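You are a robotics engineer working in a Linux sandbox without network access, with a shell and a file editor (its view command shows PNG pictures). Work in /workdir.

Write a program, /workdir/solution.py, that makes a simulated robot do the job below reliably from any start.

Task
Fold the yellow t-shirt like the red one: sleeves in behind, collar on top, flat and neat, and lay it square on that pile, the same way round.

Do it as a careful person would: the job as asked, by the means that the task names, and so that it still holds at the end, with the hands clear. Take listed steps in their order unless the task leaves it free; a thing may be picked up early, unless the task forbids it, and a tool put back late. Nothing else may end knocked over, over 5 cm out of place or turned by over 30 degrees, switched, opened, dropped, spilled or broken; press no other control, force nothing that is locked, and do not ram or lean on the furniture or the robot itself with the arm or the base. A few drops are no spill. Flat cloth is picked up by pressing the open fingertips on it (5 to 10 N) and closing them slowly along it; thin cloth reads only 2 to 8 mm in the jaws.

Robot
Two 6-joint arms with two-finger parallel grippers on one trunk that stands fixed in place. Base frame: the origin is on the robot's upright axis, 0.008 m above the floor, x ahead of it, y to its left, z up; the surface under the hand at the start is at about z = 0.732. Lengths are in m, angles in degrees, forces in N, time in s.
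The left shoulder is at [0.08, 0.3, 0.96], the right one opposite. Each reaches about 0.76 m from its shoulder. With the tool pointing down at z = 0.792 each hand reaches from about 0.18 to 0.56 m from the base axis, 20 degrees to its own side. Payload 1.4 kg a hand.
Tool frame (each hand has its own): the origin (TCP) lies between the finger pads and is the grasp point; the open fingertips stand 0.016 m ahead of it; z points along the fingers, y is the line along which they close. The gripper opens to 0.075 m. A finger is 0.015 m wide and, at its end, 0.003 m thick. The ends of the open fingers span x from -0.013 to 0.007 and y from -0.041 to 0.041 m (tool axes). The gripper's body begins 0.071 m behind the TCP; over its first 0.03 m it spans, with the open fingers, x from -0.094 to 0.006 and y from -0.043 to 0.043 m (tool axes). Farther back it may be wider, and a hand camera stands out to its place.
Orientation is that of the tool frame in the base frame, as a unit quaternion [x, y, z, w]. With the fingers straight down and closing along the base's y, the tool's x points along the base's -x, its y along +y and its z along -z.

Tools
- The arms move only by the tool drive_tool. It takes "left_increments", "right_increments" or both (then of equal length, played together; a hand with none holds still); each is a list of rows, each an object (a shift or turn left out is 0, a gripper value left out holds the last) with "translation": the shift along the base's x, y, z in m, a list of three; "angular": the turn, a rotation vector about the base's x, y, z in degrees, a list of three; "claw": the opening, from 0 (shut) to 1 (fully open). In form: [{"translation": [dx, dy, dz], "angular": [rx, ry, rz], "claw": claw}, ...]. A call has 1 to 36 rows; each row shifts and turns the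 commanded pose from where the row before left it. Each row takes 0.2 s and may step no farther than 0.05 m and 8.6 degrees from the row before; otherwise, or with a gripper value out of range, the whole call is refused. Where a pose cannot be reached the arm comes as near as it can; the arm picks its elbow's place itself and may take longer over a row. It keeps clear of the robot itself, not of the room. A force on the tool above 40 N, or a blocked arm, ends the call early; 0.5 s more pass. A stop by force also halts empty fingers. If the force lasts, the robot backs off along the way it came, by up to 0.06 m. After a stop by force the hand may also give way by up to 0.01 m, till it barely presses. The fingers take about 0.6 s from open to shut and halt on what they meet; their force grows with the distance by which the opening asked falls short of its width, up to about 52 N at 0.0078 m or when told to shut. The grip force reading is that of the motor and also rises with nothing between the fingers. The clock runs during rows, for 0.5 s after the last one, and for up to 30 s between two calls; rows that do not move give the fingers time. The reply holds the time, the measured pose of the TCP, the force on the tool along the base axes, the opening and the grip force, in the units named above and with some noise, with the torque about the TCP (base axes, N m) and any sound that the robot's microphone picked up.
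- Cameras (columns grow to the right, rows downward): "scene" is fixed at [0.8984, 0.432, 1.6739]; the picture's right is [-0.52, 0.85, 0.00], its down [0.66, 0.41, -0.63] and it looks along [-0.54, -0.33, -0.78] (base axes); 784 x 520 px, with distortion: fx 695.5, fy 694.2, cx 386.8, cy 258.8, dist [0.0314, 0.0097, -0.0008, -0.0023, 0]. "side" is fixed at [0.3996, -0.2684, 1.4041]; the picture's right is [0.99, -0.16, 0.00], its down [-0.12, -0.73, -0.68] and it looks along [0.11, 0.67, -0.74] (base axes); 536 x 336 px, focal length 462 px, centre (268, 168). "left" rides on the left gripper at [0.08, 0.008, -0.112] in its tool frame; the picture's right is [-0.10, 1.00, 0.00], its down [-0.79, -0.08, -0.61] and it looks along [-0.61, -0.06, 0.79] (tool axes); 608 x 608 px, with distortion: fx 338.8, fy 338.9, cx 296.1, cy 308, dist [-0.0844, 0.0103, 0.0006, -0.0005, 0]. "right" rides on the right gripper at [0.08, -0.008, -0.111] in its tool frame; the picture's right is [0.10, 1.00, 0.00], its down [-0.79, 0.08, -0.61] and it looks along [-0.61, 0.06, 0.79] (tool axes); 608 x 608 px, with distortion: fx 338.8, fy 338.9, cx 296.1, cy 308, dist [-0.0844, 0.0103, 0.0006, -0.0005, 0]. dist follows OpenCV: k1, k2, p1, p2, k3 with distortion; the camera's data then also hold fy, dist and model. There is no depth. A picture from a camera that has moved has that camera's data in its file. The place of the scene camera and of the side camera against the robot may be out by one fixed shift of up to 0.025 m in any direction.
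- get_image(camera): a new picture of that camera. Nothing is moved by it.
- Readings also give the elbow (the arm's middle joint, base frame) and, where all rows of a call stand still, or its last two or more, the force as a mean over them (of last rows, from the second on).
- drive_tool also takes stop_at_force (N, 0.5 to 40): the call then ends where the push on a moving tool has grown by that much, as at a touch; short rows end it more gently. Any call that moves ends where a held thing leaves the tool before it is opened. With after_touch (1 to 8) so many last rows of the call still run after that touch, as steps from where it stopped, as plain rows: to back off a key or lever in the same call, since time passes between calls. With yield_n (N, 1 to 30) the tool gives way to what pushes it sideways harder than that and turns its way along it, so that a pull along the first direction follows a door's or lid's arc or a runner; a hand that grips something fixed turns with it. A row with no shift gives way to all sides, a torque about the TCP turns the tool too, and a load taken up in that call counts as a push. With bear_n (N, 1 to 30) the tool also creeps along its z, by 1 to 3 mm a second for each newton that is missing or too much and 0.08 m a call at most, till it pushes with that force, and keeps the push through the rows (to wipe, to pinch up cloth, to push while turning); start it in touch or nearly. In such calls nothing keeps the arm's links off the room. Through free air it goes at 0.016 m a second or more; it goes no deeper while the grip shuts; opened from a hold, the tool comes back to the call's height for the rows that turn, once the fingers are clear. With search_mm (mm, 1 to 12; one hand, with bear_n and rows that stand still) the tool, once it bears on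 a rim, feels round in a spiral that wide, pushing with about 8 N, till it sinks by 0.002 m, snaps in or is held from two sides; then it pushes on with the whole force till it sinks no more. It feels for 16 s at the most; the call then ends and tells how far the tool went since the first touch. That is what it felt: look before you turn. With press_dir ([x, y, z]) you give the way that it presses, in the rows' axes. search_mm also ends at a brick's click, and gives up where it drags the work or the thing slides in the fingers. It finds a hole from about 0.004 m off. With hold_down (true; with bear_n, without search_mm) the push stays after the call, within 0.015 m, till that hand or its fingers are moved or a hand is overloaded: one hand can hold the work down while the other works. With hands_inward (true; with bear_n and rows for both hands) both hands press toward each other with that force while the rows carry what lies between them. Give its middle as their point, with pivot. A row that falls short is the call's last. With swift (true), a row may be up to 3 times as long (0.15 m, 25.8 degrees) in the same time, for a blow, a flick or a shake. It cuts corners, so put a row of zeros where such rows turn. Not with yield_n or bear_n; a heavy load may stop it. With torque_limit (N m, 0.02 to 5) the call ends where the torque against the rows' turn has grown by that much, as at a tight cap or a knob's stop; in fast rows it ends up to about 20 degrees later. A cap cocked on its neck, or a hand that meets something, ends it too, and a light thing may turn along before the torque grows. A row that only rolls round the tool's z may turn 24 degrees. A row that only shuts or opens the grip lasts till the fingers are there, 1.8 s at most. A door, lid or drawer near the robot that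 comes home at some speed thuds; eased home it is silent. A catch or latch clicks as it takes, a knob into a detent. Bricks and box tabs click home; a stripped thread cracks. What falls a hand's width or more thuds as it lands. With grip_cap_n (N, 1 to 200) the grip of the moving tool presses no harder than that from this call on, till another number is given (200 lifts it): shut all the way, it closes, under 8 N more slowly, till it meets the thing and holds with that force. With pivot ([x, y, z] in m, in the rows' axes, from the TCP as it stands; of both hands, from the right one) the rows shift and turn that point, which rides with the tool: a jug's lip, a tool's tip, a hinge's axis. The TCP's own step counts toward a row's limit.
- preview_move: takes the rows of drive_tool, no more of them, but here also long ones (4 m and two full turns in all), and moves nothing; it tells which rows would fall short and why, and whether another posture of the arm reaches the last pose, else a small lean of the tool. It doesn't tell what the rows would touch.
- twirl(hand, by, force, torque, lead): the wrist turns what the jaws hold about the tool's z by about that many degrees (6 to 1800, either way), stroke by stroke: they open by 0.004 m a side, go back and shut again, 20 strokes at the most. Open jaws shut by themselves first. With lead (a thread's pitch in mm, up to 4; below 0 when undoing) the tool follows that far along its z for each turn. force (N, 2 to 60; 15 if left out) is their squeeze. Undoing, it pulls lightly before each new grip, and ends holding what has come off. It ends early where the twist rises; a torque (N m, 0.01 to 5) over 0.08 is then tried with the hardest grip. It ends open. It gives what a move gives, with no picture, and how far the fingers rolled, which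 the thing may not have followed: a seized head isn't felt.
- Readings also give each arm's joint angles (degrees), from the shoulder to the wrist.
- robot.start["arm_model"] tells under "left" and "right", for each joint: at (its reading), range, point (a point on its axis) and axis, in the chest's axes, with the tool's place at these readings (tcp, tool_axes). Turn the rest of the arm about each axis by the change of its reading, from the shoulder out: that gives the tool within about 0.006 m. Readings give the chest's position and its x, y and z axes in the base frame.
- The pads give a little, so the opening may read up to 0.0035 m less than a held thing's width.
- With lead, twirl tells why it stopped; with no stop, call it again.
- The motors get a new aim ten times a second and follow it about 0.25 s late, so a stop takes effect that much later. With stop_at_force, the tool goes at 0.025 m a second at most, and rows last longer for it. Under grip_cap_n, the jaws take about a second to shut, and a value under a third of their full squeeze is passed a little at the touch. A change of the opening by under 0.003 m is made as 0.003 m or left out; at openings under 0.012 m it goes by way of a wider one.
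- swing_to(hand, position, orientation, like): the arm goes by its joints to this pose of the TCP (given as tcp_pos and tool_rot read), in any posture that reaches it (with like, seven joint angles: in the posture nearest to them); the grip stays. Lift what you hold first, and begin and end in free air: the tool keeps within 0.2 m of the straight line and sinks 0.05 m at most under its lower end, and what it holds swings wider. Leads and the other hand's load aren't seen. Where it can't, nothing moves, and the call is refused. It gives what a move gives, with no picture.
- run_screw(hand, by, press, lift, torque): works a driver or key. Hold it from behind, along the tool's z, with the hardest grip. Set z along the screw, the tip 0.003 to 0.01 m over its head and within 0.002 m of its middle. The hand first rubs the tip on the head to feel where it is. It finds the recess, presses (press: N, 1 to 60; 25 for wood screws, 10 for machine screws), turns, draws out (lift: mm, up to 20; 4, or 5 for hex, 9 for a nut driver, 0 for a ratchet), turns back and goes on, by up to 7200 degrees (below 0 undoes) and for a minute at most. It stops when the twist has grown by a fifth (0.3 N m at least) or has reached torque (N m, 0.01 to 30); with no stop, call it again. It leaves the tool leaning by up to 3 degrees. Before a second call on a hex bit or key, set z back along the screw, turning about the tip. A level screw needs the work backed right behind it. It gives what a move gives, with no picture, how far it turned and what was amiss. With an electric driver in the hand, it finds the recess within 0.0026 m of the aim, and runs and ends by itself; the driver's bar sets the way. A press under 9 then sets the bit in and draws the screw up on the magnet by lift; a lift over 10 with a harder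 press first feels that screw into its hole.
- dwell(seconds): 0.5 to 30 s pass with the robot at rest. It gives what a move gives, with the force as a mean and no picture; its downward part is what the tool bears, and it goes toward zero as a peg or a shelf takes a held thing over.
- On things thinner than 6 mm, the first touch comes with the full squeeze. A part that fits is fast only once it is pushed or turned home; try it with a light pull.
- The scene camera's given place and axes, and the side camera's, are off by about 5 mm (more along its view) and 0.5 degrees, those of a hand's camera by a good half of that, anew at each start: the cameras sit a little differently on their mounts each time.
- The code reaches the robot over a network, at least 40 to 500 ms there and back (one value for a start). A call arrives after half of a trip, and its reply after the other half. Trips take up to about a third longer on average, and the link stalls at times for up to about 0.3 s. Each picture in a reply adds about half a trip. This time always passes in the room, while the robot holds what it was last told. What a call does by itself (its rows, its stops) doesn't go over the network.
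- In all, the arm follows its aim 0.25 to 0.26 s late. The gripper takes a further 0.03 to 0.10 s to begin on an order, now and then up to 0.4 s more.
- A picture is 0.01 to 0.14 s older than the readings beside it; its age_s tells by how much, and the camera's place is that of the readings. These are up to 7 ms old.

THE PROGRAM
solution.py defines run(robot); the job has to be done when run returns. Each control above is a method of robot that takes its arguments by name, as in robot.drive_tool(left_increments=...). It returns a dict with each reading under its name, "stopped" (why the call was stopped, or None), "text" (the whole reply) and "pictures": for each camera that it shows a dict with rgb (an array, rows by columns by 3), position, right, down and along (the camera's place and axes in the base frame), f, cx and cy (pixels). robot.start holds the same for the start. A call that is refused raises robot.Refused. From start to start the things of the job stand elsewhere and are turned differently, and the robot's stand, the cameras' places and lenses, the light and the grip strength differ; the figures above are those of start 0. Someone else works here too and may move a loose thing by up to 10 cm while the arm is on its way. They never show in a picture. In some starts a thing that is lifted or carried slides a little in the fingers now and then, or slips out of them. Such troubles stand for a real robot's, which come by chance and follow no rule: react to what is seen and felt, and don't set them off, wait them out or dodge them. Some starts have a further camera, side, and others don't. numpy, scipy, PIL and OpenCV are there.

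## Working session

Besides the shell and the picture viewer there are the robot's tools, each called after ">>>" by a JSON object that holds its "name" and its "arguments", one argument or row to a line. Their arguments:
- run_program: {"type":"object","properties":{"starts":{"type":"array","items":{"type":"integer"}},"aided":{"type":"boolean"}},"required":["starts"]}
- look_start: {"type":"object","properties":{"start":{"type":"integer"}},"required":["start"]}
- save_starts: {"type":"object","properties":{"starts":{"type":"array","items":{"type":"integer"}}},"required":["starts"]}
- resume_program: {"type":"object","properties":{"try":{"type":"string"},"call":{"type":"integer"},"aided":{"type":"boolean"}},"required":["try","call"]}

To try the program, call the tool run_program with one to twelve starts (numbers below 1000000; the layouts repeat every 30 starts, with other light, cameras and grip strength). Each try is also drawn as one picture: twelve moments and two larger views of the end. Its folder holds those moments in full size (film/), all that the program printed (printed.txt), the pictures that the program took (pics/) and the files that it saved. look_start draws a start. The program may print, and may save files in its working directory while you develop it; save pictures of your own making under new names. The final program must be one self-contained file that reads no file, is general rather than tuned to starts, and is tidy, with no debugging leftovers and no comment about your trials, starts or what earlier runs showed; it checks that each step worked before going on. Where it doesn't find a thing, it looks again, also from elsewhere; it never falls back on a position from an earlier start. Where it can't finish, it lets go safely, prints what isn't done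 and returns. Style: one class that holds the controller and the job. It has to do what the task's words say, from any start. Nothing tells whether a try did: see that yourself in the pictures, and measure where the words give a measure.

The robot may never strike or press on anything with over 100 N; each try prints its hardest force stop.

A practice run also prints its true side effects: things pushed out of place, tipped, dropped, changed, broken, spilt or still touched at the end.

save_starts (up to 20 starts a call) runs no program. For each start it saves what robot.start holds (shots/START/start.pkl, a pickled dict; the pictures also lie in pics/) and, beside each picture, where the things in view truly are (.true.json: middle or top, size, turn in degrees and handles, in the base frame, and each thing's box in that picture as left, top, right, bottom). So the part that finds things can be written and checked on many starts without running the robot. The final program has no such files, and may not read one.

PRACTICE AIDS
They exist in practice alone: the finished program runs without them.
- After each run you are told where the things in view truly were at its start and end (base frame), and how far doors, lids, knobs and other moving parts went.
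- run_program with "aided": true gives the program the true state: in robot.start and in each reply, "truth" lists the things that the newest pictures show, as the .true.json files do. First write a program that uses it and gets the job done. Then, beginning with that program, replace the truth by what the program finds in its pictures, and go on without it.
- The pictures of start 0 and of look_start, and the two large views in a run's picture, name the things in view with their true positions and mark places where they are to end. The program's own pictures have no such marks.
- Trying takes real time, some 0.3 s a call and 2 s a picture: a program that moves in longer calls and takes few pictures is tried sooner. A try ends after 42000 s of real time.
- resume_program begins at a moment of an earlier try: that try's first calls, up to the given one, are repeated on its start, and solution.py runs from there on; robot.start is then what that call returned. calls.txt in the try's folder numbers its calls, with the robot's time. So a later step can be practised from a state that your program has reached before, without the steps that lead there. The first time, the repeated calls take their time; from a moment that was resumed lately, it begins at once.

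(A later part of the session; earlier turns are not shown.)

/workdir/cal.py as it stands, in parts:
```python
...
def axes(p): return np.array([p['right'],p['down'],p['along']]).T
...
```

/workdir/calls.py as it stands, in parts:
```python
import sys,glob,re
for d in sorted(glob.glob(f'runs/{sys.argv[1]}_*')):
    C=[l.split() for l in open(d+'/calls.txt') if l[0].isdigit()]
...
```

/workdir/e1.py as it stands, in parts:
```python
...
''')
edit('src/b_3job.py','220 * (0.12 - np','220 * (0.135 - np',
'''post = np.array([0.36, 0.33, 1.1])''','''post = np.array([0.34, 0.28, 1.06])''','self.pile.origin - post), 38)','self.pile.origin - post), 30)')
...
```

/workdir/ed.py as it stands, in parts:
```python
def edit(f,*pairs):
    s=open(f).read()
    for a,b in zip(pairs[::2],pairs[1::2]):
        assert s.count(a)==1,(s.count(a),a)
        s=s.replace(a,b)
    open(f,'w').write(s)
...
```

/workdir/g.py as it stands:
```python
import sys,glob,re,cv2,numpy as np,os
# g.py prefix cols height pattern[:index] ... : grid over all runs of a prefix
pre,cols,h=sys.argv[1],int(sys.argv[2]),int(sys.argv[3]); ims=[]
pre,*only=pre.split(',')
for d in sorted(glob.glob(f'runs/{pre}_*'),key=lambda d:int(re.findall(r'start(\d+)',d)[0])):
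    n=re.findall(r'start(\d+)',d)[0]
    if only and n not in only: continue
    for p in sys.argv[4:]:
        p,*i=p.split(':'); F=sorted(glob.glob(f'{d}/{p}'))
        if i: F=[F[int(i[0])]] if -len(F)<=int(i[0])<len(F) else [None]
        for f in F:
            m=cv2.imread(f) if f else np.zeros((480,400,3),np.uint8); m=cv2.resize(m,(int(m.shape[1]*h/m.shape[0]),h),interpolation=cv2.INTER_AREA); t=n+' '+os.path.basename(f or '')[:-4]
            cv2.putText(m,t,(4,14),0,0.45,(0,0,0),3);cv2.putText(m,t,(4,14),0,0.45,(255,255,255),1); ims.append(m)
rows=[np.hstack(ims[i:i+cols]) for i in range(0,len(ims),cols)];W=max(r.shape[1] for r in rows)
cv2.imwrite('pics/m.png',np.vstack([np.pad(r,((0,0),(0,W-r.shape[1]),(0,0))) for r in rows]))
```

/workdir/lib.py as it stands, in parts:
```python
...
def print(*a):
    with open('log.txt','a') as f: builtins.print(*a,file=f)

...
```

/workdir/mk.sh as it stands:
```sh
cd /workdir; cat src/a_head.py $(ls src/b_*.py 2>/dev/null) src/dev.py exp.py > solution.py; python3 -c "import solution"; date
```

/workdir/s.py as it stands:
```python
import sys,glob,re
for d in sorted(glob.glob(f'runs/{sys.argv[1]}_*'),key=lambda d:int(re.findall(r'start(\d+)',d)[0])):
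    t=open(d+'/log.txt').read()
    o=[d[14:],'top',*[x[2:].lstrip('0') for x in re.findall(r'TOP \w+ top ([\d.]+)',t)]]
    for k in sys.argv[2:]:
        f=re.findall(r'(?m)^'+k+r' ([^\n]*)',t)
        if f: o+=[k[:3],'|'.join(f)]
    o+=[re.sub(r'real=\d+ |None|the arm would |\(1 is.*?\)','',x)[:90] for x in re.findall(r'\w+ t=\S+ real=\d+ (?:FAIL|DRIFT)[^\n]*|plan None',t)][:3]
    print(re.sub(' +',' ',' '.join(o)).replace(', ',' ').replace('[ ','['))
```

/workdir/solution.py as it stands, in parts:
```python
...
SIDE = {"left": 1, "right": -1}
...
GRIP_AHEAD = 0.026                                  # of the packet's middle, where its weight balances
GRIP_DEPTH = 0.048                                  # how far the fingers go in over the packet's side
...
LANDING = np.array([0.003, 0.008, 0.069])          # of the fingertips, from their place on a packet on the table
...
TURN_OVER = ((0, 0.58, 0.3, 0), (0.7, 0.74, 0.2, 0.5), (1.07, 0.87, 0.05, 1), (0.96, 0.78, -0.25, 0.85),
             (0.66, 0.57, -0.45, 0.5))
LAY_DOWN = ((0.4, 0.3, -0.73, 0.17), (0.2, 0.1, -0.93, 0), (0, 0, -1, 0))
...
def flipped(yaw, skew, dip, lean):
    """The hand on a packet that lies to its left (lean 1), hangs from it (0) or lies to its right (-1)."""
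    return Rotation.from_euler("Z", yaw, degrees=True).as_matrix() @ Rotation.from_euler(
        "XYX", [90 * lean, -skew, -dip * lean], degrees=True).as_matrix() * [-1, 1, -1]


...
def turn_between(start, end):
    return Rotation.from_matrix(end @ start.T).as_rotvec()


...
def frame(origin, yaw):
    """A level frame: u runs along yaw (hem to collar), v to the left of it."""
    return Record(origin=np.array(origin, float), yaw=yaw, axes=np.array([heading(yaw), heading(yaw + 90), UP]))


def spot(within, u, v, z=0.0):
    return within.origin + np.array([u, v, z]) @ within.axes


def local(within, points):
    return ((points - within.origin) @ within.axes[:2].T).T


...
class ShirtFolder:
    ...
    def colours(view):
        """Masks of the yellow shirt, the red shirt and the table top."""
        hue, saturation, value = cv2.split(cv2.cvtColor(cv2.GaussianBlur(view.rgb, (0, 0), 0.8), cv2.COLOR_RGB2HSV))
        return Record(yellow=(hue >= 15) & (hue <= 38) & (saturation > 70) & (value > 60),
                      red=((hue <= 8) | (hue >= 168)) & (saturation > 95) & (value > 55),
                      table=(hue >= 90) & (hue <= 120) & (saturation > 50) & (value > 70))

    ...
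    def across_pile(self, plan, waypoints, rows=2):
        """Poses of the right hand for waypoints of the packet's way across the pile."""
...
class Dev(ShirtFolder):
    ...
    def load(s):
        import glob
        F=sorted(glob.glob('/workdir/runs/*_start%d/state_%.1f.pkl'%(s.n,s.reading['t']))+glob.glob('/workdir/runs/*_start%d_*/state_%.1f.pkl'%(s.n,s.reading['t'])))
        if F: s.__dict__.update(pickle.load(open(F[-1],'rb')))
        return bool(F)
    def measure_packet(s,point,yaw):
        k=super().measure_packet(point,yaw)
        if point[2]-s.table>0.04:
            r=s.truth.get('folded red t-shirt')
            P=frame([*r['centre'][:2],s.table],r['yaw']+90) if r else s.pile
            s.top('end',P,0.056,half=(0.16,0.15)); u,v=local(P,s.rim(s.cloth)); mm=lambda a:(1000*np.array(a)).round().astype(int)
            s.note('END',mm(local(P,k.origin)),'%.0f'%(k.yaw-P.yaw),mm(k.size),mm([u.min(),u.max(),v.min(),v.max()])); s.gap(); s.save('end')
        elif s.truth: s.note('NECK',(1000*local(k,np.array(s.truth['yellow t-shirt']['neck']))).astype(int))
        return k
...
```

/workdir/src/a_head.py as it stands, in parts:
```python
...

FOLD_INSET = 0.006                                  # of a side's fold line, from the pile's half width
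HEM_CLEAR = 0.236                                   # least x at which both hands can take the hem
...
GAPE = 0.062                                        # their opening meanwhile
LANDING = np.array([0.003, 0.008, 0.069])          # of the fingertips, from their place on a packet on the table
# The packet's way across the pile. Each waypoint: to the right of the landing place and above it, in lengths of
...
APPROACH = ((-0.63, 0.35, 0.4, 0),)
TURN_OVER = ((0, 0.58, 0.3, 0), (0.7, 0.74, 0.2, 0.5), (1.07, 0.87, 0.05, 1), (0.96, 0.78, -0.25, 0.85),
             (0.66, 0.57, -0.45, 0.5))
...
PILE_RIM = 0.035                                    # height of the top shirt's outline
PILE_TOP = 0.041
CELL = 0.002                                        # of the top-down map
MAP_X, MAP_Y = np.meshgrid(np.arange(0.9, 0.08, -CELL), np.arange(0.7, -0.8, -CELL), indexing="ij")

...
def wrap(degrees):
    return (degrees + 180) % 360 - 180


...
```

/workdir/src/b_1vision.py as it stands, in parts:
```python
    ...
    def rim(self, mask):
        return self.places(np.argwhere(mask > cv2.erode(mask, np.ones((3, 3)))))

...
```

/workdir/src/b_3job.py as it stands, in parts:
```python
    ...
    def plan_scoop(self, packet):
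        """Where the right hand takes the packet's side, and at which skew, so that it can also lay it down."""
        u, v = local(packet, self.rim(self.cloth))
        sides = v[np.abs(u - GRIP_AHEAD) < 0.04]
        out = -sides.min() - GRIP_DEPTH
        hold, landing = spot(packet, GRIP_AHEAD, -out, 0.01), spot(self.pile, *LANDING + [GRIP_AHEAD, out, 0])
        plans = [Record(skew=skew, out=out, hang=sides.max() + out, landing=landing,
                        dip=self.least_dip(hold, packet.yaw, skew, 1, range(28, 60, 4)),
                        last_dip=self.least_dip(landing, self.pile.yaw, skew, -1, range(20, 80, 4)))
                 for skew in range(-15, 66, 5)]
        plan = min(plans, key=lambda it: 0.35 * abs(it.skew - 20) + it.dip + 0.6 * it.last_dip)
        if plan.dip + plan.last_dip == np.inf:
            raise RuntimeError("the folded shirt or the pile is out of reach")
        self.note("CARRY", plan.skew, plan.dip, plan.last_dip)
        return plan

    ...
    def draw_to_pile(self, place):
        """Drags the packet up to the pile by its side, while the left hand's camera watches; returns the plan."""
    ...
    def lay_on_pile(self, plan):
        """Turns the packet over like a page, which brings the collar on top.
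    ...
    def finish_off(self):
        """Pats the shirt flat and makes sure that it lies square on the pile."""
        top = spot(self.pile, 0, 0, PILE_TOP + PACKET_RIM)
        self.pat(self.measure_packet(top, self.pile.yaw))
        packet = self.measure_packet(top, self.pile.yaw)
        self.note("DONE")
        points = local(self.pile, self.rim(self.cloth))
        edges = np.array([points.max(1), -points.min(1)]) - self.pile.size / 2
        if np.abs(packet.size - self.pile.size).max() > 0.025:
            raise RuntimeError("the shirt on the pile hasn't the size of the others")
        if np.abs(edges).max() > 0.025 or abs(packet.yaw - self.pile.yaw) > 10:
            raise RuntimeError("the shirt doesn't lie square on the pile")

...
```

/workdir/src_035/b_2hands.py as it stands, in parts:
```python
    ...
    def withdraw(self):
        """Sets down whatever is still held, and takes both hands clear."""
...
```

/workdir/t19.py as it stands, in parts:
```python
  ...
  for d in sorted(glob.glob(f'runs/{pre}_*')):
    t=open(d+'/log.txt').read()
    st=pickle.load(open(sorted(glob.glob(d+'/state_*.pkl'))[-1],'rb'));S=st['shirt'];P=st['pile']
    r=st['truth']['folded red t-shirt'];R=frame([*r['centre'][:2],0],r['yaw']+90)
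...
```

View /workdir/pics/m.png

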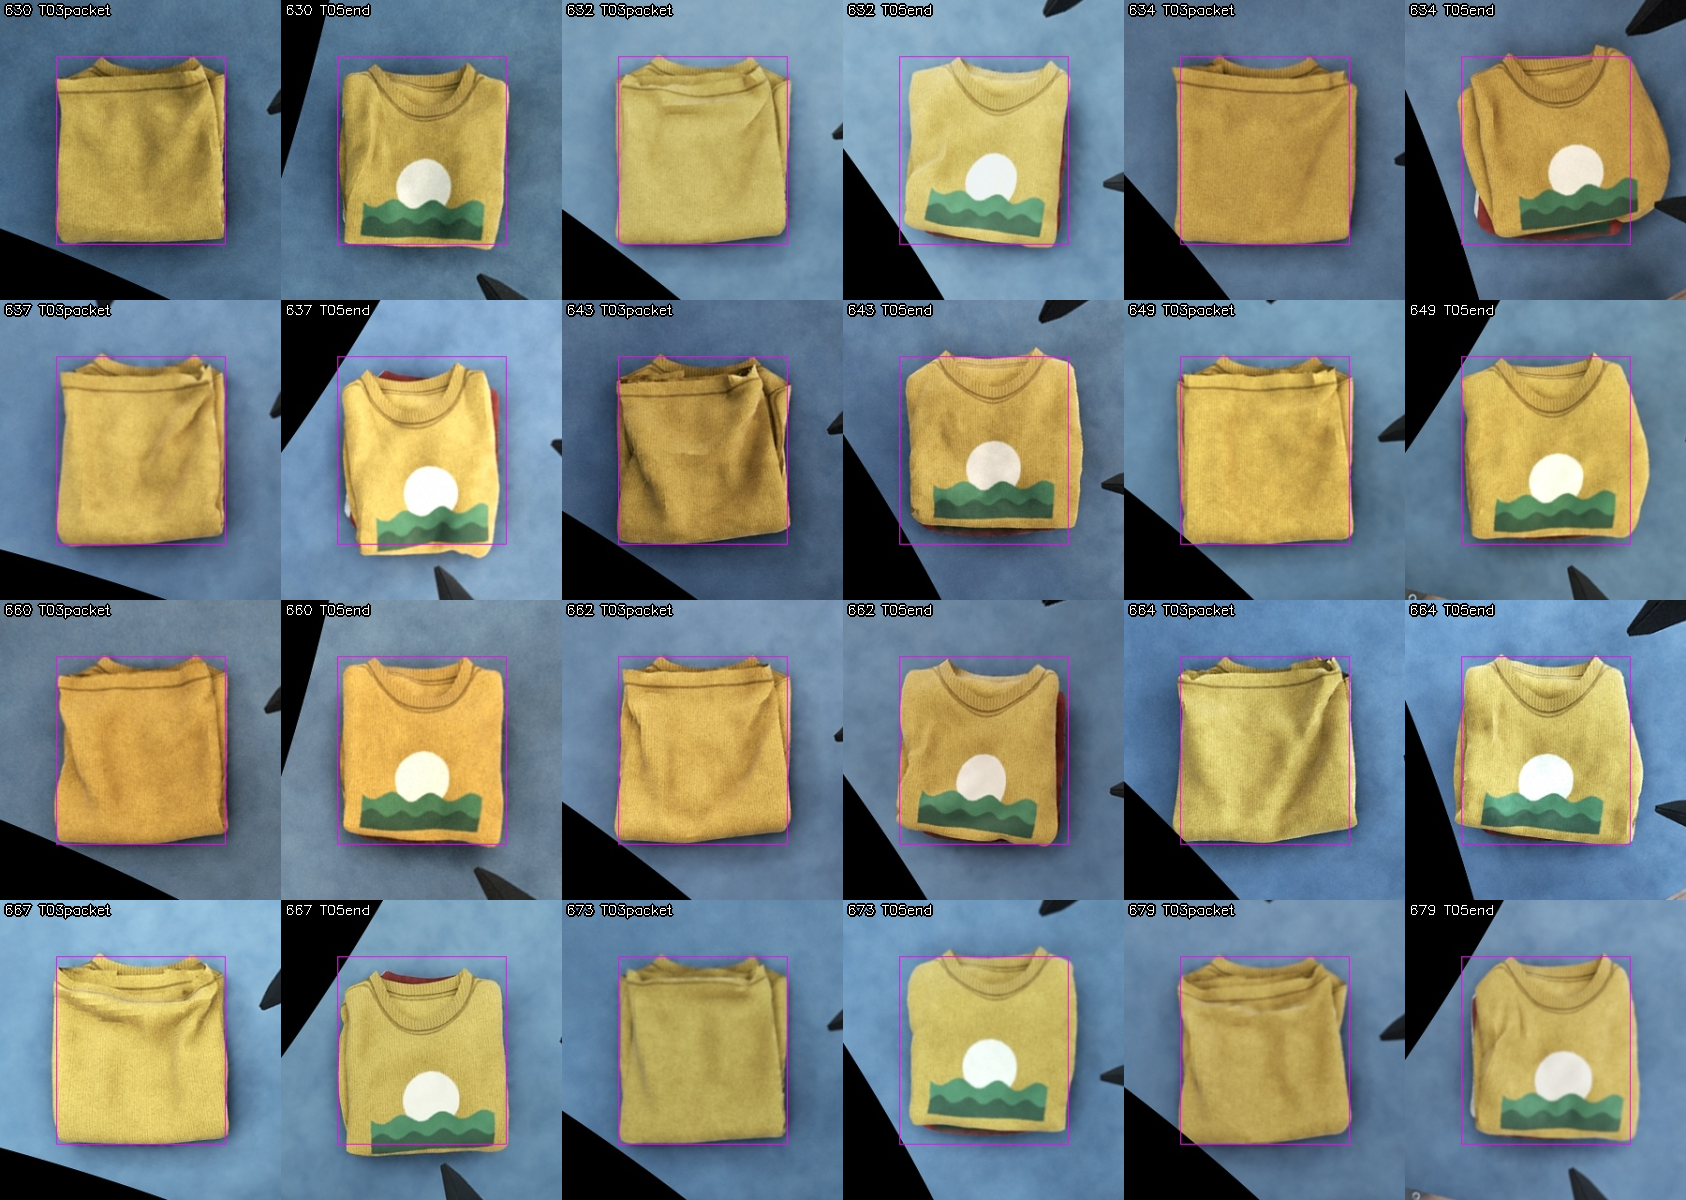

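```bash
cd /workdir && cat > an.py <<'E'
import sys,pickle,glob,re,solution
from solution import *
np.set_printoptions(suppress=True,linewidth=200)
for d in sorted(glob.glob(f'runs/{sys.argv[1]}_*'),key=lambda d:(int(d[-3:])%30,d)):
    F=sorted(glob.glob(d+'/state_*.pkl'),key=lambda f:float(re.findall(r'state_([\d.]+)\.pkl',f)[0]))
    s=pickle.load(open(F[-1],'rb')); t=open(d+'/log.txt').read()
    r=s['truth'].get('folded red t-shirt'); p=s['pile']
    P=frame([*r['centre'][:2],0],r['yaw']+90) if r else p
    c=ShirtFolder.__new__(ShirtFolder); c.__dict__.update(s)
    sk,dip,ld=map(int,re.findall(r'(?m)^CARRY (.*)',t)[-1].split())
    w=int(re.findall(r'(?m)^PACKET \[\d+ (\d+)',t)[-1])/1000
    out=w/2-GRIP_DEPTH
    plan=Record(skew=sk,dip=dip,last_dip=ld,out=out,hang=w-GRIP_DEPTH,landing=spot(p,*LANDING+[GRIP_AHEAD,out,0]))
    L=[]
    for g,(far,high,lean,share) in zip(c.across_pile(plan,TURN_OVER+LAY_DOWN),TURN_OVER+LAY_DOWN):
        ax=flipped(p.yaw+share*(32-0.35*sk),sk,ld,lean); L.append(int(np.degrees(turn_between(ax,g.axes))@p.axes[1]))
    print(int(d[-3:])%30,d[5:8],d[-3:],p.origin[:2].round(2),int(p.yaw),int(s['shirt'].yaw),'perr',(1000*local(P,p.origin)).round().astype(int),int(round(p.yaw-P.yaw)),'sk',sk,int(w*1000),re.sub(' +',' ',re.findall(r'(?m)^END ([^\n]*)',t)[-1]),*L)
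E
python3 an.py '03[456]'
```

```text
0 035 600 [ 0.53 -0.3 ] 26 0 perr [0 0] 0 sk 20 190 [-2 14] -5 [200 173] [-106 102 -74 102] 0 -6 -12 0 0 0 0 0
0 036 630 [ 0.53 -0.3 ] 26 -1 perr [-1 -2] 1 sk 20 180 [-5 -1] -2 [196 178] [-105 91 -92 89] 0 -6 -12 0 0 0 0 0
0 036 660 [ 0.53 -0.3 ] 26 0 perr [ 0 -2] 1 sk 20 185 [-2 0] 0 [203 176] [-103 99 -88 88] 0 -10 -12 0 0 0 0 0
1 035 601 [ 0.32 -0.45] 0 2 perr [0 0] 0 sk 20 185 [2 1] 0 [196 182] [-96 100 -90 92] 0 0 0 0 0 0 0 0
2 035 602 [ 0.54 -0.32] -26 3 perr [0 0] 0 sk 55 170 [ 3 -2] -2 [206 160] [-103 104 -80 81] 0 0 0 0 0 0 0 0
2 036 632 [ 0.54 -0.32] -26 2 perr [ 0 -4] -1 sk 55 184 [ 0 -1] -5 [196 168] [-103 96 -91 84] 0 0 0 0 0 0 0 0
2 036 662 [ 0.54 -0.32] -26 4 perr [ 0 -3] -1 sk 55 188 [-3 4] -2 [193 173] [-102 95 -80 93] 0 0 0 0 0 0 0 0
3 035 603 [ 0.35 -0.38] 2 -11 perr [0 0] 0 sk 20 181 [ 3 -3] 4 [191 175] [-91 101 -94 85] 0 0 0 0 0 0 0 0
4 035 604 [ 0.39 -0.37] -25 7 perr [0 0] 0 sk 40 197 [ 9 17] -2 [199 172] [-93 106 -71 102] 0 0 0 0 0 0 0 0
4 036 634 [ 0.39 -0.37] -24 9 perr [-2 -4] -1 sk 40 195 [ 13 -20] 8 [194 218] [ -93 112 -132 94] 0 0 0 0 0 0 0 0
4 036 664 [ 0.39 -0.37] -23 9 perr [-1 -3] 0 sk 40 196 [ 1 -3] -3 [196 199] [-100 99 -102 98] 0 0 0 0 0 0 0 0
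5 034 515 [ 0.39 -0.38] 32 10 perr [-1 -3] 0 sk 20 177 [ -1 -10] -2 [201 177] [-103 100 -98 82] 0 0 0 0 0 0 0 0
5 034 545 [ 0.39 -0.38] 32 13 perr [-1 -2] 1 sk 20 187 [-1 -4] -1 [197 191] [-100 97 -99 91] 0 0 -2 0 0 0 0 0
6 035 606 [ 0.34 -0.51] -32 -14 perr [0 0] 0 sk 25 183 [ 3 -1] -2 [196 181] [-97 103 -90 89] 0 0 0 0 0 0 0 0
7 034 517 [ 0.51 -0.3 ] 42 -12 perr [-2 -4] 1 sk 20 186 [-8 0] 2 [195 167] [-108 91 -82 84] 0 -5 -7 0 0 0 0 0
7 034 547 [ 0.51 -0.3 ] 42 -15 perr [ 0 -4] 1 sk 20 185 [-8 6] -2 [205 168] [-113 93 -78 91] 0 -5 -7 0 0 0 0 0
7 036 637 [ 0.51 -0.3 ] 42 -16 perr [-1 -3] 1 sk 20 179 [-14 1] 3 [206 164] [-114 92 -82 85] 0 -5 -7 0 0 0 0 0
7 036 667 [ 0.51 -0.3 ] 41 -14 perr [-1 -4] 0 sk 20 188 [-13 0] 2 [195 179] [-113 87 -92 89] 0 -5 -7 0 0 0 0 0
8 035 608 [ 0.43 -0.51] 30 -17 perr [0 0] 0 sk 15 183 [-2 4] -1 [205 181] [-106 100 -87 95] 0 -7 -8 0 0 0 0 0
9 035 609 [ 0.4  -0.38] 0 -11 perr [0 0] 0 sk 20 166 [2 1] 0 [198 166] [-97 101 -82 84] 0 0 0 0 0 0 0 0
10 034 520 [ 0.5  -0.45] 33 -1 perr [-1 -2] 0 sk 20 187 [-8 4] -5 [199 174] [-111 94 -90 91] 0 -11 -12 0 0 0 0 0
10 034 550 [ 0.51 -0.45] 34 -1 perr [ 1 -4] 1 sk 20 186 [4 1] 4 [199 188] [-96 107 -91 96] -2 -11 -12 0 0 0 0 0
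11 035 611 [ 0.37 -0.48] 29 0 perr [0 0] 0 sk 5 173 [-1 2] 1 [203 178] [-102 101 -89 92] 0 -1 -1 0 0 0 0 0
12 034 522 [ 0.27 -0.34] -5 2 perr [-1 -2] -1 sk 15 178 [-1 1] -1 [199 181] [-102 99 -89 92] 0 0 0 0 0 0 0 0
12 034 552 [ 0.27 -0.34] -5 3 perr [-1 -4] -1 sk 15 182 [1 0] -1 [190 186] [-95 97 -93 94] 0 0 0 0 0 0 0 0
12 035 612 [ 0.27 -0.34] -4 3 perr [0 0] 0 sk 20 174 [ 2 -2] -4 [195 181] [-101 99 -90 92] 0 0 0 0 0 0 0 0
13 034 523 [ 0.5  -0.33] -26 1 perr [ 4 -2] -1 sk 50 171 [1 4] -5 [194 163] [-100 101 -79 92] 0 0 0 0 0 0 0 0
13 034 553 [ 0.49 -0.33] -26 1 perr [ 3 -4] -1 sk 50 167 [-1 -7] -2 [204 158] [-106 103 -87 75] 0 0 0 0 0 0 0 0
13 036 643 [ 0.49 -0.33] -26 2 perr [ 4 -3] -1 sk 50 183 [ 11 -12] 1 [191 188] [ -84 107 -106 83] 0 0 0 0 0 0 0 0
13 036 673 [ 0.49 -0.33] -26 1 perr [ 4 -3] -1 sk 50 176 [ 10 -10] 1 [194 180] [-87 108 -99 81] 0 0 0 0 0 0 0 0
17 035 617 [ 0.42 -0.32] 14 -8 perr [0 0] 0 sk 20 178 [ 2 -8] -0 [196 186] [ -96 100 -101 84] 0 0 0 0 0 0 0 0
18 035 618 [ 0.27 -0.37] 2 10 perr [0 0] 0 sk 10 178 [9 0] 3 [196 176] [-91 105 -89 88] 0 0 0 0 0 0 0 0
19 034 529 [ 0.41 -0.46] 16 -2 perr [ 0 -5] 1 sk 20 181 [-6 8] -1 [194 178] [-103 92 -80 97] 0 -2 -2 0 0 0 0 0
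19 034 559 [ 0.41 -0.46] 17 -2 perr [ 0 -5] 1 sk 20 170 [-5 -7] -0 [199 169] [-104 95 -91 78] 0 0 -2 0 0 0 0 0
19 036 649 [ 0.41 -0.46] 16 -3 perr [-1 -4] 1 sk 20 188 [ 2 -11] 2 [197 197] [ -95 102 -111 90] 0 -2 -5 0 0 0 0 0
19 036 679 [ 0.41 -0.46] 16 -2 perr [ 0 -5] 1 sk 20 183 [ 1 -10] 1 [196 175] [-96 100 -98 78] 0 -2 -5 0 0 0 0 0
```

```bash
cd /workdir && python3 - <<'E'
import sys,pickle,glob,re,solution
from solution import *
R=[]
for d in sorted(glob.glob('runs/03[1-6]_*'),key=lambda d:(int(re.findall(r'start(\d+)',d)[0])%30,d)):
    try:
        F=sorted(glob.glob(d+'/state_*.pkl'),key=lambda f:float(re.findall(r'state_([\d.]+)\.pkl',f)[0]))
        s=pickle.load(open(F[0],'rb')); t=open(d+'/log.txt').read()
        S=[eval(x) for x in re.findall(r'(?m)^SIDE (.*)',t)]
        w=int(re.findall(r'(?m)^PACKET \[\d+ (\d+)',t)[0])
        ins=5 if '036' in d[:9] else 1000*float(re.findall(r'FOLD_INSET = ([\d.]+)',open(d+'/solution.py').read())[0])
        line=s['pile'].size[1]*500-ins
        R.append((int(re.findall(r'start(\d+)',d)[0])%30,line,np.mean(S[0])-line,np.mean(S[1])-line,w-2*line,S[0][0]-line,S[1][0]-line,w))
    except Exception as e: pass
R=np.array(R); np.set_printoptions(suppress=True,precision=1,linewidth=200)
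print(len(R),R.mean(0),R.std(0))
np.set_printoptions(precision=2)
print(np.corrcoef(R[:,1:].T))
print(np.polyfit(R[:,2],R[:,4],1))
for l in np.unique(R[:,0]): print(int(l),R[R[:,0]==l][:,2:5].round().astype(int).tolist())
E
```

```text
60 [  9.9  80.1   4.   11.4  21.1   1.1   7.7 181.2] [5.6 1.  2.3 4.1 6.2 4.3 6.1 6.8]
[[1.   0.26 0.28 0.17 0.26 0.32 0.45]
 [0.26 1.   0.08 0.32 0.61 0.19 0.36]
 [0.28 0.08 1.   0.47 0.02 0.71 0.51]
 [0.17 0.32 0.47 1.   0.28 0.46 0.96]
 [0.26 0.61 0.02 0.28 1.   0.19 0.33]
 [0.32 0.19 0.71 0.46 0.19 1.   0.51]
 [0.45 0.36 0.51 0.96 0.33 0.51 1.  ]]
[ 0.86 17.63]
0 [[1, 15, 30], [2, 12, 17], [1, 12, 22]]
1 [[6, 15, 25]]
2 [[9, 6, 27], [2, 5, 10], [5, 11, 23], [5, 13, 25]]
3 [[3, 12, 22]]
4 [[7, 15, 34], [12, 12, 29], [7, 15, 32]]
5 [[5, 12, 28], [7, 7, 17], [7, 18, 28]]
6 [[3, 12, 26], [4, 13, 21]]
7 [[3, 11, 19], [3, 8, 20], [6, 12, 29], [9, 11, 27], [2, 13, 26], [2, 8, 17], [4, 8, 25]]
8 [[3, 14, 20], [6, 16, 20]]
9 [[2, 6, 10]]
10 [[3, 8, 16], [6, 11, 19], [1, 13, 20], [5, 15, 27], [5, 16, 27]]
11 [[3, 15, 18], [2, 11, 10]]
12 [[4, 17, 23], [5, 15, 23], [3, 9, 12], [6, 14, 18], [3, 7, 22], [2, 8, 13]]
13 [[2, -1, 11], [3, 11, 27], [0, 20, 23], [3, 8, 15], [7, 6, 9], [3, 19, 20], [2, 12, 16]]
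16 [[5, 12, 17], [3, 13, 19], [3, 13, 16]]
17 [[6, 9, 16]]
18 [[1, 4, 32], [1, 5, 17]]
19 [[6, 6, 14], [3, 15, 20], [3, 16, 32], [3, 13, 22], [3, 9, 11], [4, 18, 24], [6, 7, 20]]
```

```bash
cd /workdir && ls runs/036_start634/pics | head -50 | tr '\n' ' '; grep -n "get_image" runs/036_start634/calls.txt | sed -n 15,20p
```

```text
000_left.json 000_left.png 000_right.json 000_right.png 000_scene.json 000_scene.png 000_side.json 000_side.png 003_left.json 003_left.png 004_right.json 004_right.png 008_left.json 008_left.png 009_right.json 009_right.png 012_left.json 012_left.png 013_right.json 013_right.png 017_left.json 017_left.png 018_right.json 018_right.png 022_left.json 022_left.png 023_right.json 023_right.png 026_left.json 026_left.png 027_right.json 027_right.png 031_left.json 031_left.png 032_right.json 032_right.png 035_left.json 035_left.png 036_right.json 036_right.png 054_right.json 054_right.png 058_left.json 058_left.png 059_right.json 059_right.png 064_right.json 064_right.png 072_left.json 072_left.png 31:31 25.3 s get_image
32:32 25.4 s get_image
45:45 55.1 s get_image
48:48 60.9 s get_image
49:49 60.9 s get_image
53:53 65.9 s get_image
```

```bash
cd /workdir && python3 - <<'E'
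import sys,pickle,glob,re,solution,json
from solution import *
d='runs/036_start634'
F=sorted(glob.glob(d+'/state_*.pkl'),key=lambda f:float(re.findall(r'state_([\d.]+)\.pkl',f)[0]))
s=pickle.load(open(F[0],'rb'))
im=cv2.imread(d+'/pics/054_right.png')
m=ShirtFolder.colours(Record(rgb=im[...,::-1].copy()))
o=im.copy(); o[m.red]=(0,0,255); o[m.table]=(255,100,0)
ys,xs=np.nonzero(m.red); cy,cx=int(ys.mean()),int(xs.mean())
crop=lambda a:cv2.resize(a[max(0,cy-140):cy+140,max(0,cx-140):cx+140],(600,600),interpolation=cv2.INTER_CUBIC)
cv2.imwrite('pics/m.png',np.hstack([crop(im),crop(o)]))
print(s['pile'].size,s['table'],s['truth']['folded red t-shirt'],json.load(open(d+'/pics/054_right.json')))
E
```

```text
[0.18703678 0.17562993] 0.7301187851747499 {'name': 'folded red t-shirt', 'centre': [0.391, -0.372, 0.761], 'size': [0.18, 0.199, 0.02], 'yaw': -114.0, 'tilt': 0, 'foot_top_z': [0.751, 0.771]} {'position': [0.3855, -0.3682, 1.1001], 'right': [0.9933, -0.112, -0.027], 'down': [-0.0945, -0.9262, 0.3652], 'along': [-0.0659, -0.3603, -0.9305], 'f': 338.8, 'cx': 296.1, 'cy': 308.0, 'fy': 338.9, 'dist': [-0.0844, 0.0103, 0.0006, -0.0005, 0], 'model': 'radial', 'age_s': 0.03}
```

View /workdir/pics/m.png

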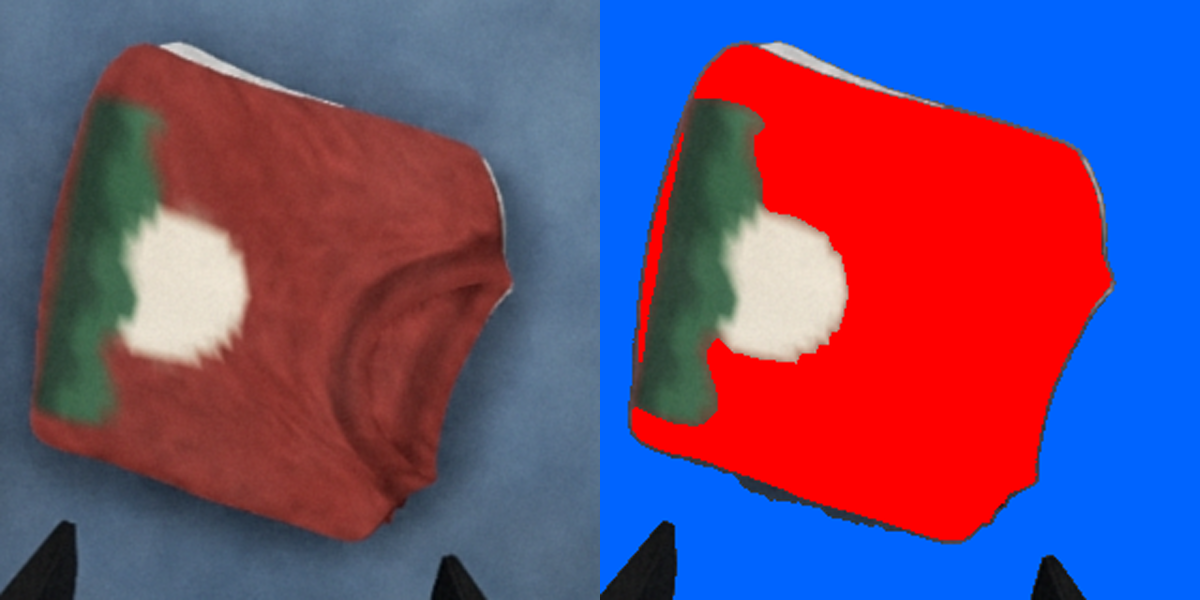

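```bash
cd /workdir && python3 - <<'E'
from ed import *
edit('src/a_head.py','FOLD_INSET = 0.006 ','FOLD_INSET = 0.005 ',
'LANDING = np.array([0.003, 0.008, 0.069])          #','LANDING = np.array([0.002, 0.008, 0.069])           #',
'''(0.7, 0.74, 0.2, 0.5), (1.07, 0.87, 0.05, 1), (0.96, 0.78, -0.25, 0.85),''','''(0.7, 0.79, 0.2, 0.5), (1.03, 0.97, 0.05, 1), (0.92, 0.84, -0.25, 0.85),''',
'''PILE_TOP = 0.041
''','''PILE_TOP = 0.041
PILE_FRINGE = np.array([0.012, 0.006])              # what its outline loses to shade and at the collar's points
''')
edit('src/b_3job.py',
'''        hold, landing = spot(packet, GRIP_AHEAD, -out, 0.01), spot(self.pile, *LANDING + [GRIP_AHEAD, out, 0])
''','''        hold = spot(packet, GRIP_AHEAD, -out, 0.01)
        # The packet falls back a little as it is swung round to the left.
        landing = spot(self.pile, *LANDING + [GRIP_AHEAD + 0.00013 * wrap(self.pile.yaw - packet.yaw), out, 0])
''',
'''        points = local(self.pile, self.rim(self.cloth))
        edges = np.array([points.max(1), -points.min(1)]) - self.pile.size / 2
        if np.abs(packet.size - self.pile.size).max() > 0.025:
''','''        points, size = local(self.pile, self.rim(self.cloth)), self.pile.size + PILE_FRINGE
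        edges = np.array([points.max(1), -points.min(1)]) - size / 2
        if np.abs(packet.size - size).max() > 0.025:
''')
E
cat > exp.py <<'E'
SHOW=()
BASE={}
V={}
def resumed(c):
    c.lay_on_pile(c.draw_to_pile(c.place)); c.finish_off(); c.withdraw()
E
sh mk.sh
```

```text
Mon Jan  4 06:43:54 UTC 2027
```

>>> {"name": "run_program", "arguments": {
  "starts": [691,693,694,695,696,697,700,702,704,705,706,707]
}}

```text
start 691: the program ran to its end; ended at 254 s after 142 calls; force stops 0; side effects: none; picture: runs/037_start691/film.png
truly, at the start (base frame, m): yellow t-shirt middle [0.441, 0.044, 0.752], its own corners (two of the hem, then the upper outer ends) [[0.246, -0.119, 0.752], [0.228, 0.182, 0.752], [0.529, 0.279, 0.753], [0.556, -0.18, 0.753]], the middle of its top edge [0.621, 0.054, 0.751], 100% lying open; folded red t-shirt middle [0.324, -0.447, 0.78], turned -92.0 degrees; folded white t-shirt middle [0.329, -0.442, 0.76], turned -94.0 degrees
truly, at the end (base frame, m): yellow t-shirt middle [0.319, -0.453, 0.802], its own corners (two of the hem, then the upper outer ends) [[0.406, -0.425, 0.797], [0.387, -0.489, 0.792], [0.333, -0.421, 0.798], [0.346, -0.492, 0.809]], the middle of its top edge [0.421, -0.45, 0.792], 29% lying open; folded red t-shirt middle [0.324, -0.447, 0.78], turned -92.0 degrees; folded white t-shirt middle [0.329, -0.442, 0.76], turned -94.0 degrees

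start 693: the program ran to its end; ended at 289 s after 142 calls; force stops 0; side effects: none; picture: runs/037_start693/film.png
truly, at the start (base frame, m): yellow t-shirt middle [0.438, 0.042, 0.751], its own corners (two of the hem, then the upper outer ends) [[0.209, -0.067, 0.751], [0.265, 0.229, 0.751], [0.581, 0.25, 0.752], [0.495, -0.203, 0.752]], the middle of its top edge [0.616, 0.009, 0.751], 100% lying open; folded red t-shirt middle [0.35, -0.381, 0.779], turned -87.0 degrees; folded white t-shirt middle [0.355, -0.373, 0.759], turned -90.0 degrees
truly, at the end (base frame, m): yellow t-shirt middle [0.346, -0.392, 0.803], its own corners (two of the hem, then the upper outer ends) [[0.434, -0.367, 0.793], [0.412, -0.431, 0.794], [0.357, -0.395, 0.802], [0.36, -0.417, 0.806]], the middle of its top edge [0.441, -0.38, 0.796], 28% lying open; folded red t-shirt middle [0.35, -0.381, 0.779], turned -87.0 degrees; folded white t-shirt middle [0.355, -0.373, 0.759], turned -90.0 degrees

start 694: the program ran to its end; ended at 254 s after 153 calls; force stops 0; side effects: none; picture: runs/037_start694/film.png
truly, at the start (base frame, m): yellow t-shirt middle [0.422, 0.039, 0.741], its own corners (two of the hem, then the upper outer ends) [[0.243, -0.141, 0.74], [0.197, 0.157, 0.741], [0.487, 0.282, 0.741], [0.558, -0.173, 0.741]], the middle of its top edge [0.6, 0.067, 0.74], 100% lying open; folded red t-shirt middle [0.391, -0.372, 0.769], turned -114.0 degrees; folded white t-shirt middle [0.392, -0.368, 0.748], turned -116.0 degrees
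truly, at the end (base frame, m): yellow t-shirt middle [0.383, -0.382, 0.791], its own corners (two of the hem, then the upper outer ends) [[0.461, -0.376, 0.781], [0.443, -0.456, 0.789], [0.398, -0.39, 0.786], [0.391, -0.409, 0.801]], the middle of its top edge [0.472, -0.417, 0.781], 29% lying open; folded red t-shirt middle [0.391, -0.372, 0.769], turned -114.0 degrees; folded white t-shirt middle [0.392, -0.368, 0.748], turned -116.0 degrees

start 695: the program ran to its end; ended at 279 s after 142 calls; force stops 0; side effects: none; picture: runs/037_start695/film.png
truly, at the start (base frame, m): yellow t-shirt middle [0.411, 0.12, 0.744], its own corners (two of the hem, then the upper outer ends) [[0.239, -0.066, 0.744], [0.182, 0.229, 0.745], [0.467, 0.365, 0.745], [0.554, -0.087, 0.745]], the middle of its top edge [0.588, 0.154, 0.744], 100% lying open; folded red t-shirt middle [0.386, -0.381, 0.773], turned -58.0 degrees; folded white t-shirt middle [0.386, -0.374, 0.752], turned -61.0 degrees
truly, at the end (base frame, m): yellow t-shirt middle [0.379, -0.383, 0.795], its own corners (two of the hem, then the upper outer ends) [[0.436, -0.311, 0.787], [0.438, -0.375, 0.784], [0.373, -0.337, 0.792], [0.423, -0.407, 0.808]], the middle of its top edge [0.463, -0.328, 0.784], 28% lying open; folded red t-shirt middle [0.386, -0.381, 0.773], turned -58.0 degrees; folded white t-shirt middle [0.386, -0.374, 0.752], turned -61.0 degrees

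start 696: the program ran to its end; ended at 296 s after 133 calls; force stops 0; side effects: none; picture: runs/037_start696/film.png
truly, at the start (base frame, m): yellow t-shirt middle [0.469, -0.093, 0.737], its own corners (two of the hem, then the upper outer ends) [[0.236, -0.195, 0.737], [0.303, 0.099, 0.737], [0.619, 0.109, 0.738], [0.517, -0.34, 0.738]], the middle of its top edge [0.645, -0.133, 0.737], 100% lying open; folded red t-shirt middle [0.344, -0.508, 0.765], turned -122.0 degrees; folded white t-shirt middle [0.346, -0.507, 0.745], turned -124.0 degrees
truly, at the end (base frame, m): yellow t-shirt middle [0.335, -0.5, 0.788], its own corners (two of the hem, then the upper outer ends) [[0.426, -0.526, 0.777], [0.379, -0.556, 0.777], [0.372, -0.464, 0.785], [0.332, -0.543, 0.795]], the middle of its top edge [0.417, -0.556, 0.777], 28% lying open; folded red t-shirt middle [0.344, -0.508, 0.765], turned -122.0 degrees; folded white t-shirt middle [0.346, -0.507, 0.745], turned -124.0 degrees

start 697: the program ran to its end; ended at 236 s after 133 calls; force stops 0; side effects: none; picture: runs/037_start697/film.png
truly, at the start (base frame, m): yellow t-shirt middle [0.487, 0.091, 0.75], its own corners (two of the hem, then the upper outer ends) [[0.252, -0.005, 0.75], [0.325, 0.287, 0.75], [0.642, 0.29, 0.751], [0.529, -0.157, 0.751]], the middle of its top edge [0.662, 0.048, 0.749], 100% lying open; folded red t-shirt middle [0.506, -0.295, 0.778], turned -48.0 degrees; folded white t-shirt middle [0.505, -0.292, 0.758], turned -51.0 degrees
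truly, at the end (base frame, m): yellow t-shirt middle [0.479, -0.302, 0.801], its own corners (two of the hem, then the upper outer ends) [[0.522, -0.222, 0.802], [0.584, -0.291, 0.79], [0.475, -0.27, 0.795], [0.529, -0.314, 0.809]], the middle of its top edge [0.553, -0.234, 0.792], 28% lying open; folded red t-shirt middle [0.506, -0.295, 0.778], turned -48.0 degrees; folded white t-shirt middle [0.505, -0.292, 0.758], turned -51.0 degrees

start 700: the program ran to its end; ended at 235 s after 133 calls; force stops 0; side effects: none; picture: runs/037_start700/film.png
truly, at the start (base frame, m): yellow t-shirt middle [0.483, -0.016, 0.735], its own corners (two of the hem, then the upper outer ends) [[0.273, -0.16, 0.735], [0.284, 0.141, 0.736], [0.592, 0.211, 0.736], [0.577, -0.249, 0.736]], the middle of its top edge [0.663, -0.022, 0.735], 100% lying open; folded red t-shirt middle [0.503, -0.448, 0.764], turned -56.0 degrees; folded white t-shirt middle [0.503, -0.446, 0.743], turned -59.0 degrees
truly, at the end (base frame, m): yellow t-shirt middle [0.499, -0.449, 0.786], its own corners (two of the hem, then the upper outer ends) [[0.549, -0.378, 0.787], [0.599, -0.453, 0.784], [0.501, -0.403, 0.784], [0.533, -0.465, 0.789]], the middle of its top edge [0.582, -0.391, 0.775], 29% lying open; folded red t-shirt middle [0.503, -0.448, 0.764], turned -56.0 degrees; folded white t-shirt middle [0.503, -0.446, 0.743], turned -59.0 degrees

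start 702: the program ran to its end; ended at 254 s after 142 calls; force stops 0; side effects: none; picture: runs/037_start702/film.png
truly, at the start (base frame, m): yellow t-shirt middle [0.398, 0.018, 0.751], its own corners (two of the hem, then the upper outer ends) [[0.203, -0.145, 0.75], [0.184, 0.156, 0.751], [0.485, 0.254, 0.751], [0.513, -0.205, 0.751]], the middle of its top edge [0.578, 0.029, 0.75], 100% lying open; folded red t-shirt middle [0.271, -0.335, 0.779], turned -95.0 degrees; folded white t-shirt middle [0.276, -0.33, 0.758], turned -97.0 degrees
truly, at the end (base frame, m): yellow t-shirt middle [0.267, -0.336, 0.8], its own corners (two of the hem, then the upper outer ends) [[0.359, -0.309, 0.797], [0.321, -0.364, 0.79], [0.288, -0.297, 0.798], [0.291, -0.379, 0.808]], the middle of its top edge [0.369, -0.336, 0.79], 28% lying open; folded red t-shirt middle [0.27, -0.335, 0.779], turned -95.0 degrees; folded white t-shirt middle [0.276, -0.33, 0.758], turned -97.0 degrees

start 704: the program ran to its end; ended at 234 s after 133 calls; force stops 0; side effects: none; picture: runs/037_start704/film.png
truly, at the start (base frame, m): yellow t-shirt middle [0.476, 0.041, 0.734], its own corners (two of the hem, then the upper outer ends) [[0.286, -0.129, 0.734], [0.257, 0.171, 0.734], [0.554, 0.28, 0.735], [0.599, -0.178, 0.735]], the middle of its top edge [0.655, 0.058, 0.734], 100% lying open; folded red t-shirt middle [0.457, -0.337, 0.762], turned -71.0 degrees; folded white t-shirt middle [0.46, -0.327, 0.742], turned -73.0 degrees
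truly, at the end (base frame, m): yellow t-shirt middle [0.456, -0.339, 0.784], its own corners (two of the hem, then the upper outer ends) [[0.535, -0.292, 0.784], [0.517, -0.339, 0.774], [0.467, -0.289, 0.784], [0.485, -0.362, 0.793]], the middle of its top edge [0.55, -0.306, 0.775], 28% lying open; folded red t-shirt middle [0.457, -0.337, 0.762], turned -71.0 degrees; folded white t-shirt middle [0.46, -0.327, 0.742], turned -73.0 degrees

start 705: the program ran to its end; ended at 238 s after 133 calls; force stops 0; side effects: none; picture: runs/037_start705/film.png
truly, at the start (base frame, m): yellow t-shirt middle [0.512, 0.019, 0.741], its own corners (two of the hem, then the upper outer ends) [[0.324, -0.152, 0.74], [0.293, 0.147, 0.741], [0.589, 0.258, 0.742], [0.637, -0.2, 0.742]], the middle of its top edge [0.692, 0.037, 0.74], 100% lying open; folded red t-shirt middle [0.354, -0.411, 0.769], turned -115.0 degrees; folded white t-shirt middle [0.358, -0.409, 0.749], turned -118.0 degrees
truly, at the end (base frame, m): yellow t-shirt middle [0.344, -0.417, 0.791], its own corners (two of the hem, then the upper outer ends) [[0.439, -0.426, 0.786], [0.392, -0.495, 0.785], [0.383, -0.424, 0.785], [0.347, -0.444, 0.791]], the middle of its top edge [0.432, -0.455, 0.782], 29% lying open; folded red t-shirt middle [0.354, -0.411, 0.769], turned -115.0 degrees; folded white t-shirt middle [0.358, -0.409, 0.749], turned -118.0 degrees

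start 706: the program ran to its end; ended at 289 s after 142 calls; force stops 0; side effects: none; picture: runs/037_start706/film.png
truly, at the start (base frame, m): yellow t-shirt middle [0.454, -0.002, 0.733], its own corners (two of the hem, then the upper outer ends) [[0.24, -0.14, 0.733], [0.259, 0.161, 0.734], [0.569, 0.222, 0.734], [0.541, -0.238, 0.734]], the middle of its top edge [0.634, -0.013, 0.733], 100% lying open; folded red t-shirt middle [0.462, -0.487, 0.762], turned -56.0 degrees; folded white t-shirt middle [0.461, -0.486, 0.741], turned -58.0 degrees
truly, at the end (base frame, m): yellow t-shirt middle [0.456, -0.493, 0.783], its own corners (two of the hem, then the upper outer ends) [[0.514, -0.418, 0.778], [0.548, -0.487, 0.788], [0.48, -0.491, 0.777], [0.494, -0.504, 0.793]], the middle of its top edge [0.539, -0.437, 0.773], 29% lying open; folded red t-shirt middle [0.462, -0.488, 0.762], turned -56.0 degrees; folded white t-shirt middle [0.461, -0.486, 0.741], turned -58.0 degrees

start 707: the program ran to its end; ended at 234 s after 133 calls; force stops 0; side effects: none; picture: runs/037_start707/film.png
truly, at the start (base frame, m): yellow t-shirt middle [0.461, 0.063, 0.744], its own corners (two of the hem, then the upper outer ends) [[0.235, -0.052, 0.744], [0.284, 0.246, 0.745], [0.599, 0.274, 0.745], [0.523, -0.18, 0.745]], the middle of its top edge [0.639, 0.034, 0.744], 100% lying open; folded red t-shirt middle [0.42, -0.314, 0.773], turned -75.0 degrees; folded white t-shirt middle [0.423, -0.304, 0.752], turned -78.0 degrees
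truly, at the end (base frame, m): yellow t-shirt middle [0.417, -0.317, 0.794], its own corners (two of the hem, then the upper outer ends) [[0.495, -0.282, 0.793], [0.482, -0.332, 0.784], [0.424, -0.272, 0.791], [0.454, -0.347, 0.801]], the middle of its top edge [0.518, -0.304, 0.784], 28% lying open; folded red t-shirt middle [0.42, -0.314, 0.773], turned -75.0 degrees; folded white t-shirt middle [0.423, -0.304, 0.752], turned -78.0 degrees
```

```bash
cd /workdir && python3 s.py 037 PINCH PACKET CARRY END; python3 g.py 037 6 300 'T*packet.jpg:-1' 'T*end.jpg:-1'
```

```text
691 top PIN 2.6|1.8|3.1|1.8|3.4 2.6 PAC [198 177] -2.4 CAR 20 28 20 END [9 -7] 0 [194 188] [-88 106 -101 87]|[5 -5] 1 [193 185] [-92 102 -97 87]
693 top PIN 2.7|2.3|2.0|2.0|3.9 2.7 PAC [194 194] -2.5 CAR 20 28 20 END [5 -13] 3 [178 200] [-83 96 -114 89]|[5 -9] 2 [184 193] [-89 99 -106 87]
694 top PIN 0.0|3.1|1.2|3.1|1.5|3.1 2.5 PAC [197 191] -5.0 CAR 40 28 20 END [4 -12] 3 [191 198] [-88 102 -113 89]|[4 -11] 3 [194 199] [-90 103 -112 90]
695 top PIN 3.1|1.8|1.8|1.8|2.9 2.6 PAC [198 182] 1.7 CAR 20 28 20 END [5 -2] 1 [192 185] [-91 102 -95 90]|[3 1] 1 [195 180] [-95 101 -89 91]
696 top PIN 4.3|1.5|2.9|1.7|2.0 2.8 PAC [201 186] 0.1 CAR 20 28 20 END [2 -2] -2 [194 185] [-98 101 -91 94]|[-1 0] -2 [199 184] [-102 100 -90 93]
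697 top PIN 2.9|2.0|2.6|1.6|3.9 3.8 PAC [205 189] -1.8 CAR 20 28 20 END [-12 12] -0 [194 179] [-108 85 -78 102]|[-16 11] 1 [201 182] [-116 85 -79 103]
700 top PIN 5.4|1.2|2.4|2.7|3.0 3.6 PAC [201 178] -4.5 CAR 20 28 20 END [5 -1] -1 [193 186] [-91 102 -94 92]|[5 1] 2 [196 182] [-94 104 -90 92]
702 top PIN 3.0|2.5|2.1|2.3|2.3 2.5 PAC [197 180] -3.2 CAR 15 28 24 END [5 -1] 1 [195 185] [-92 103 -95 91]|[4 0] 2 [195 183] [-92 103 -93 93]
704 top PIN 2.5|1.5|2.3|1.7|2.1 2.9 PAC [200 177] -2.6 CAR 20 28 20 END [9 -8] 1 [189 185] [-84 104 -101 86]|[7 -3] 2 [197 178] [-90 104 -95 89]
705 top PIN 4.0|0.8|1.6|1.2|2.8 3.2 PAC [197 189] -3.4 CAR 30 28 20 END [1 -9] 1 [193 194] [-93 99 -107 89]|[-1 -9] 2 [193 194] [-95 98 -107 89]
706 top PIN 2.9|1.3|2.3|1.4|3.1 2.5 PAC [198 182] 2.4 CAR 20 28 20 END [1 2] -1 [205 172] [-103 104 -85 87]|[0 1] -1 [201 180] [-102 101 -88 91]
707 top PIN 2.2|1.1|2.6|2.0|3.7 2.6 PAC [199 181] -3.3 CAR 20 28 20 END [7 -7] -4 [186 182] [-89 103 -99 86]|[4 -4] -3 [192 177] [-95 102 -93 85]
```

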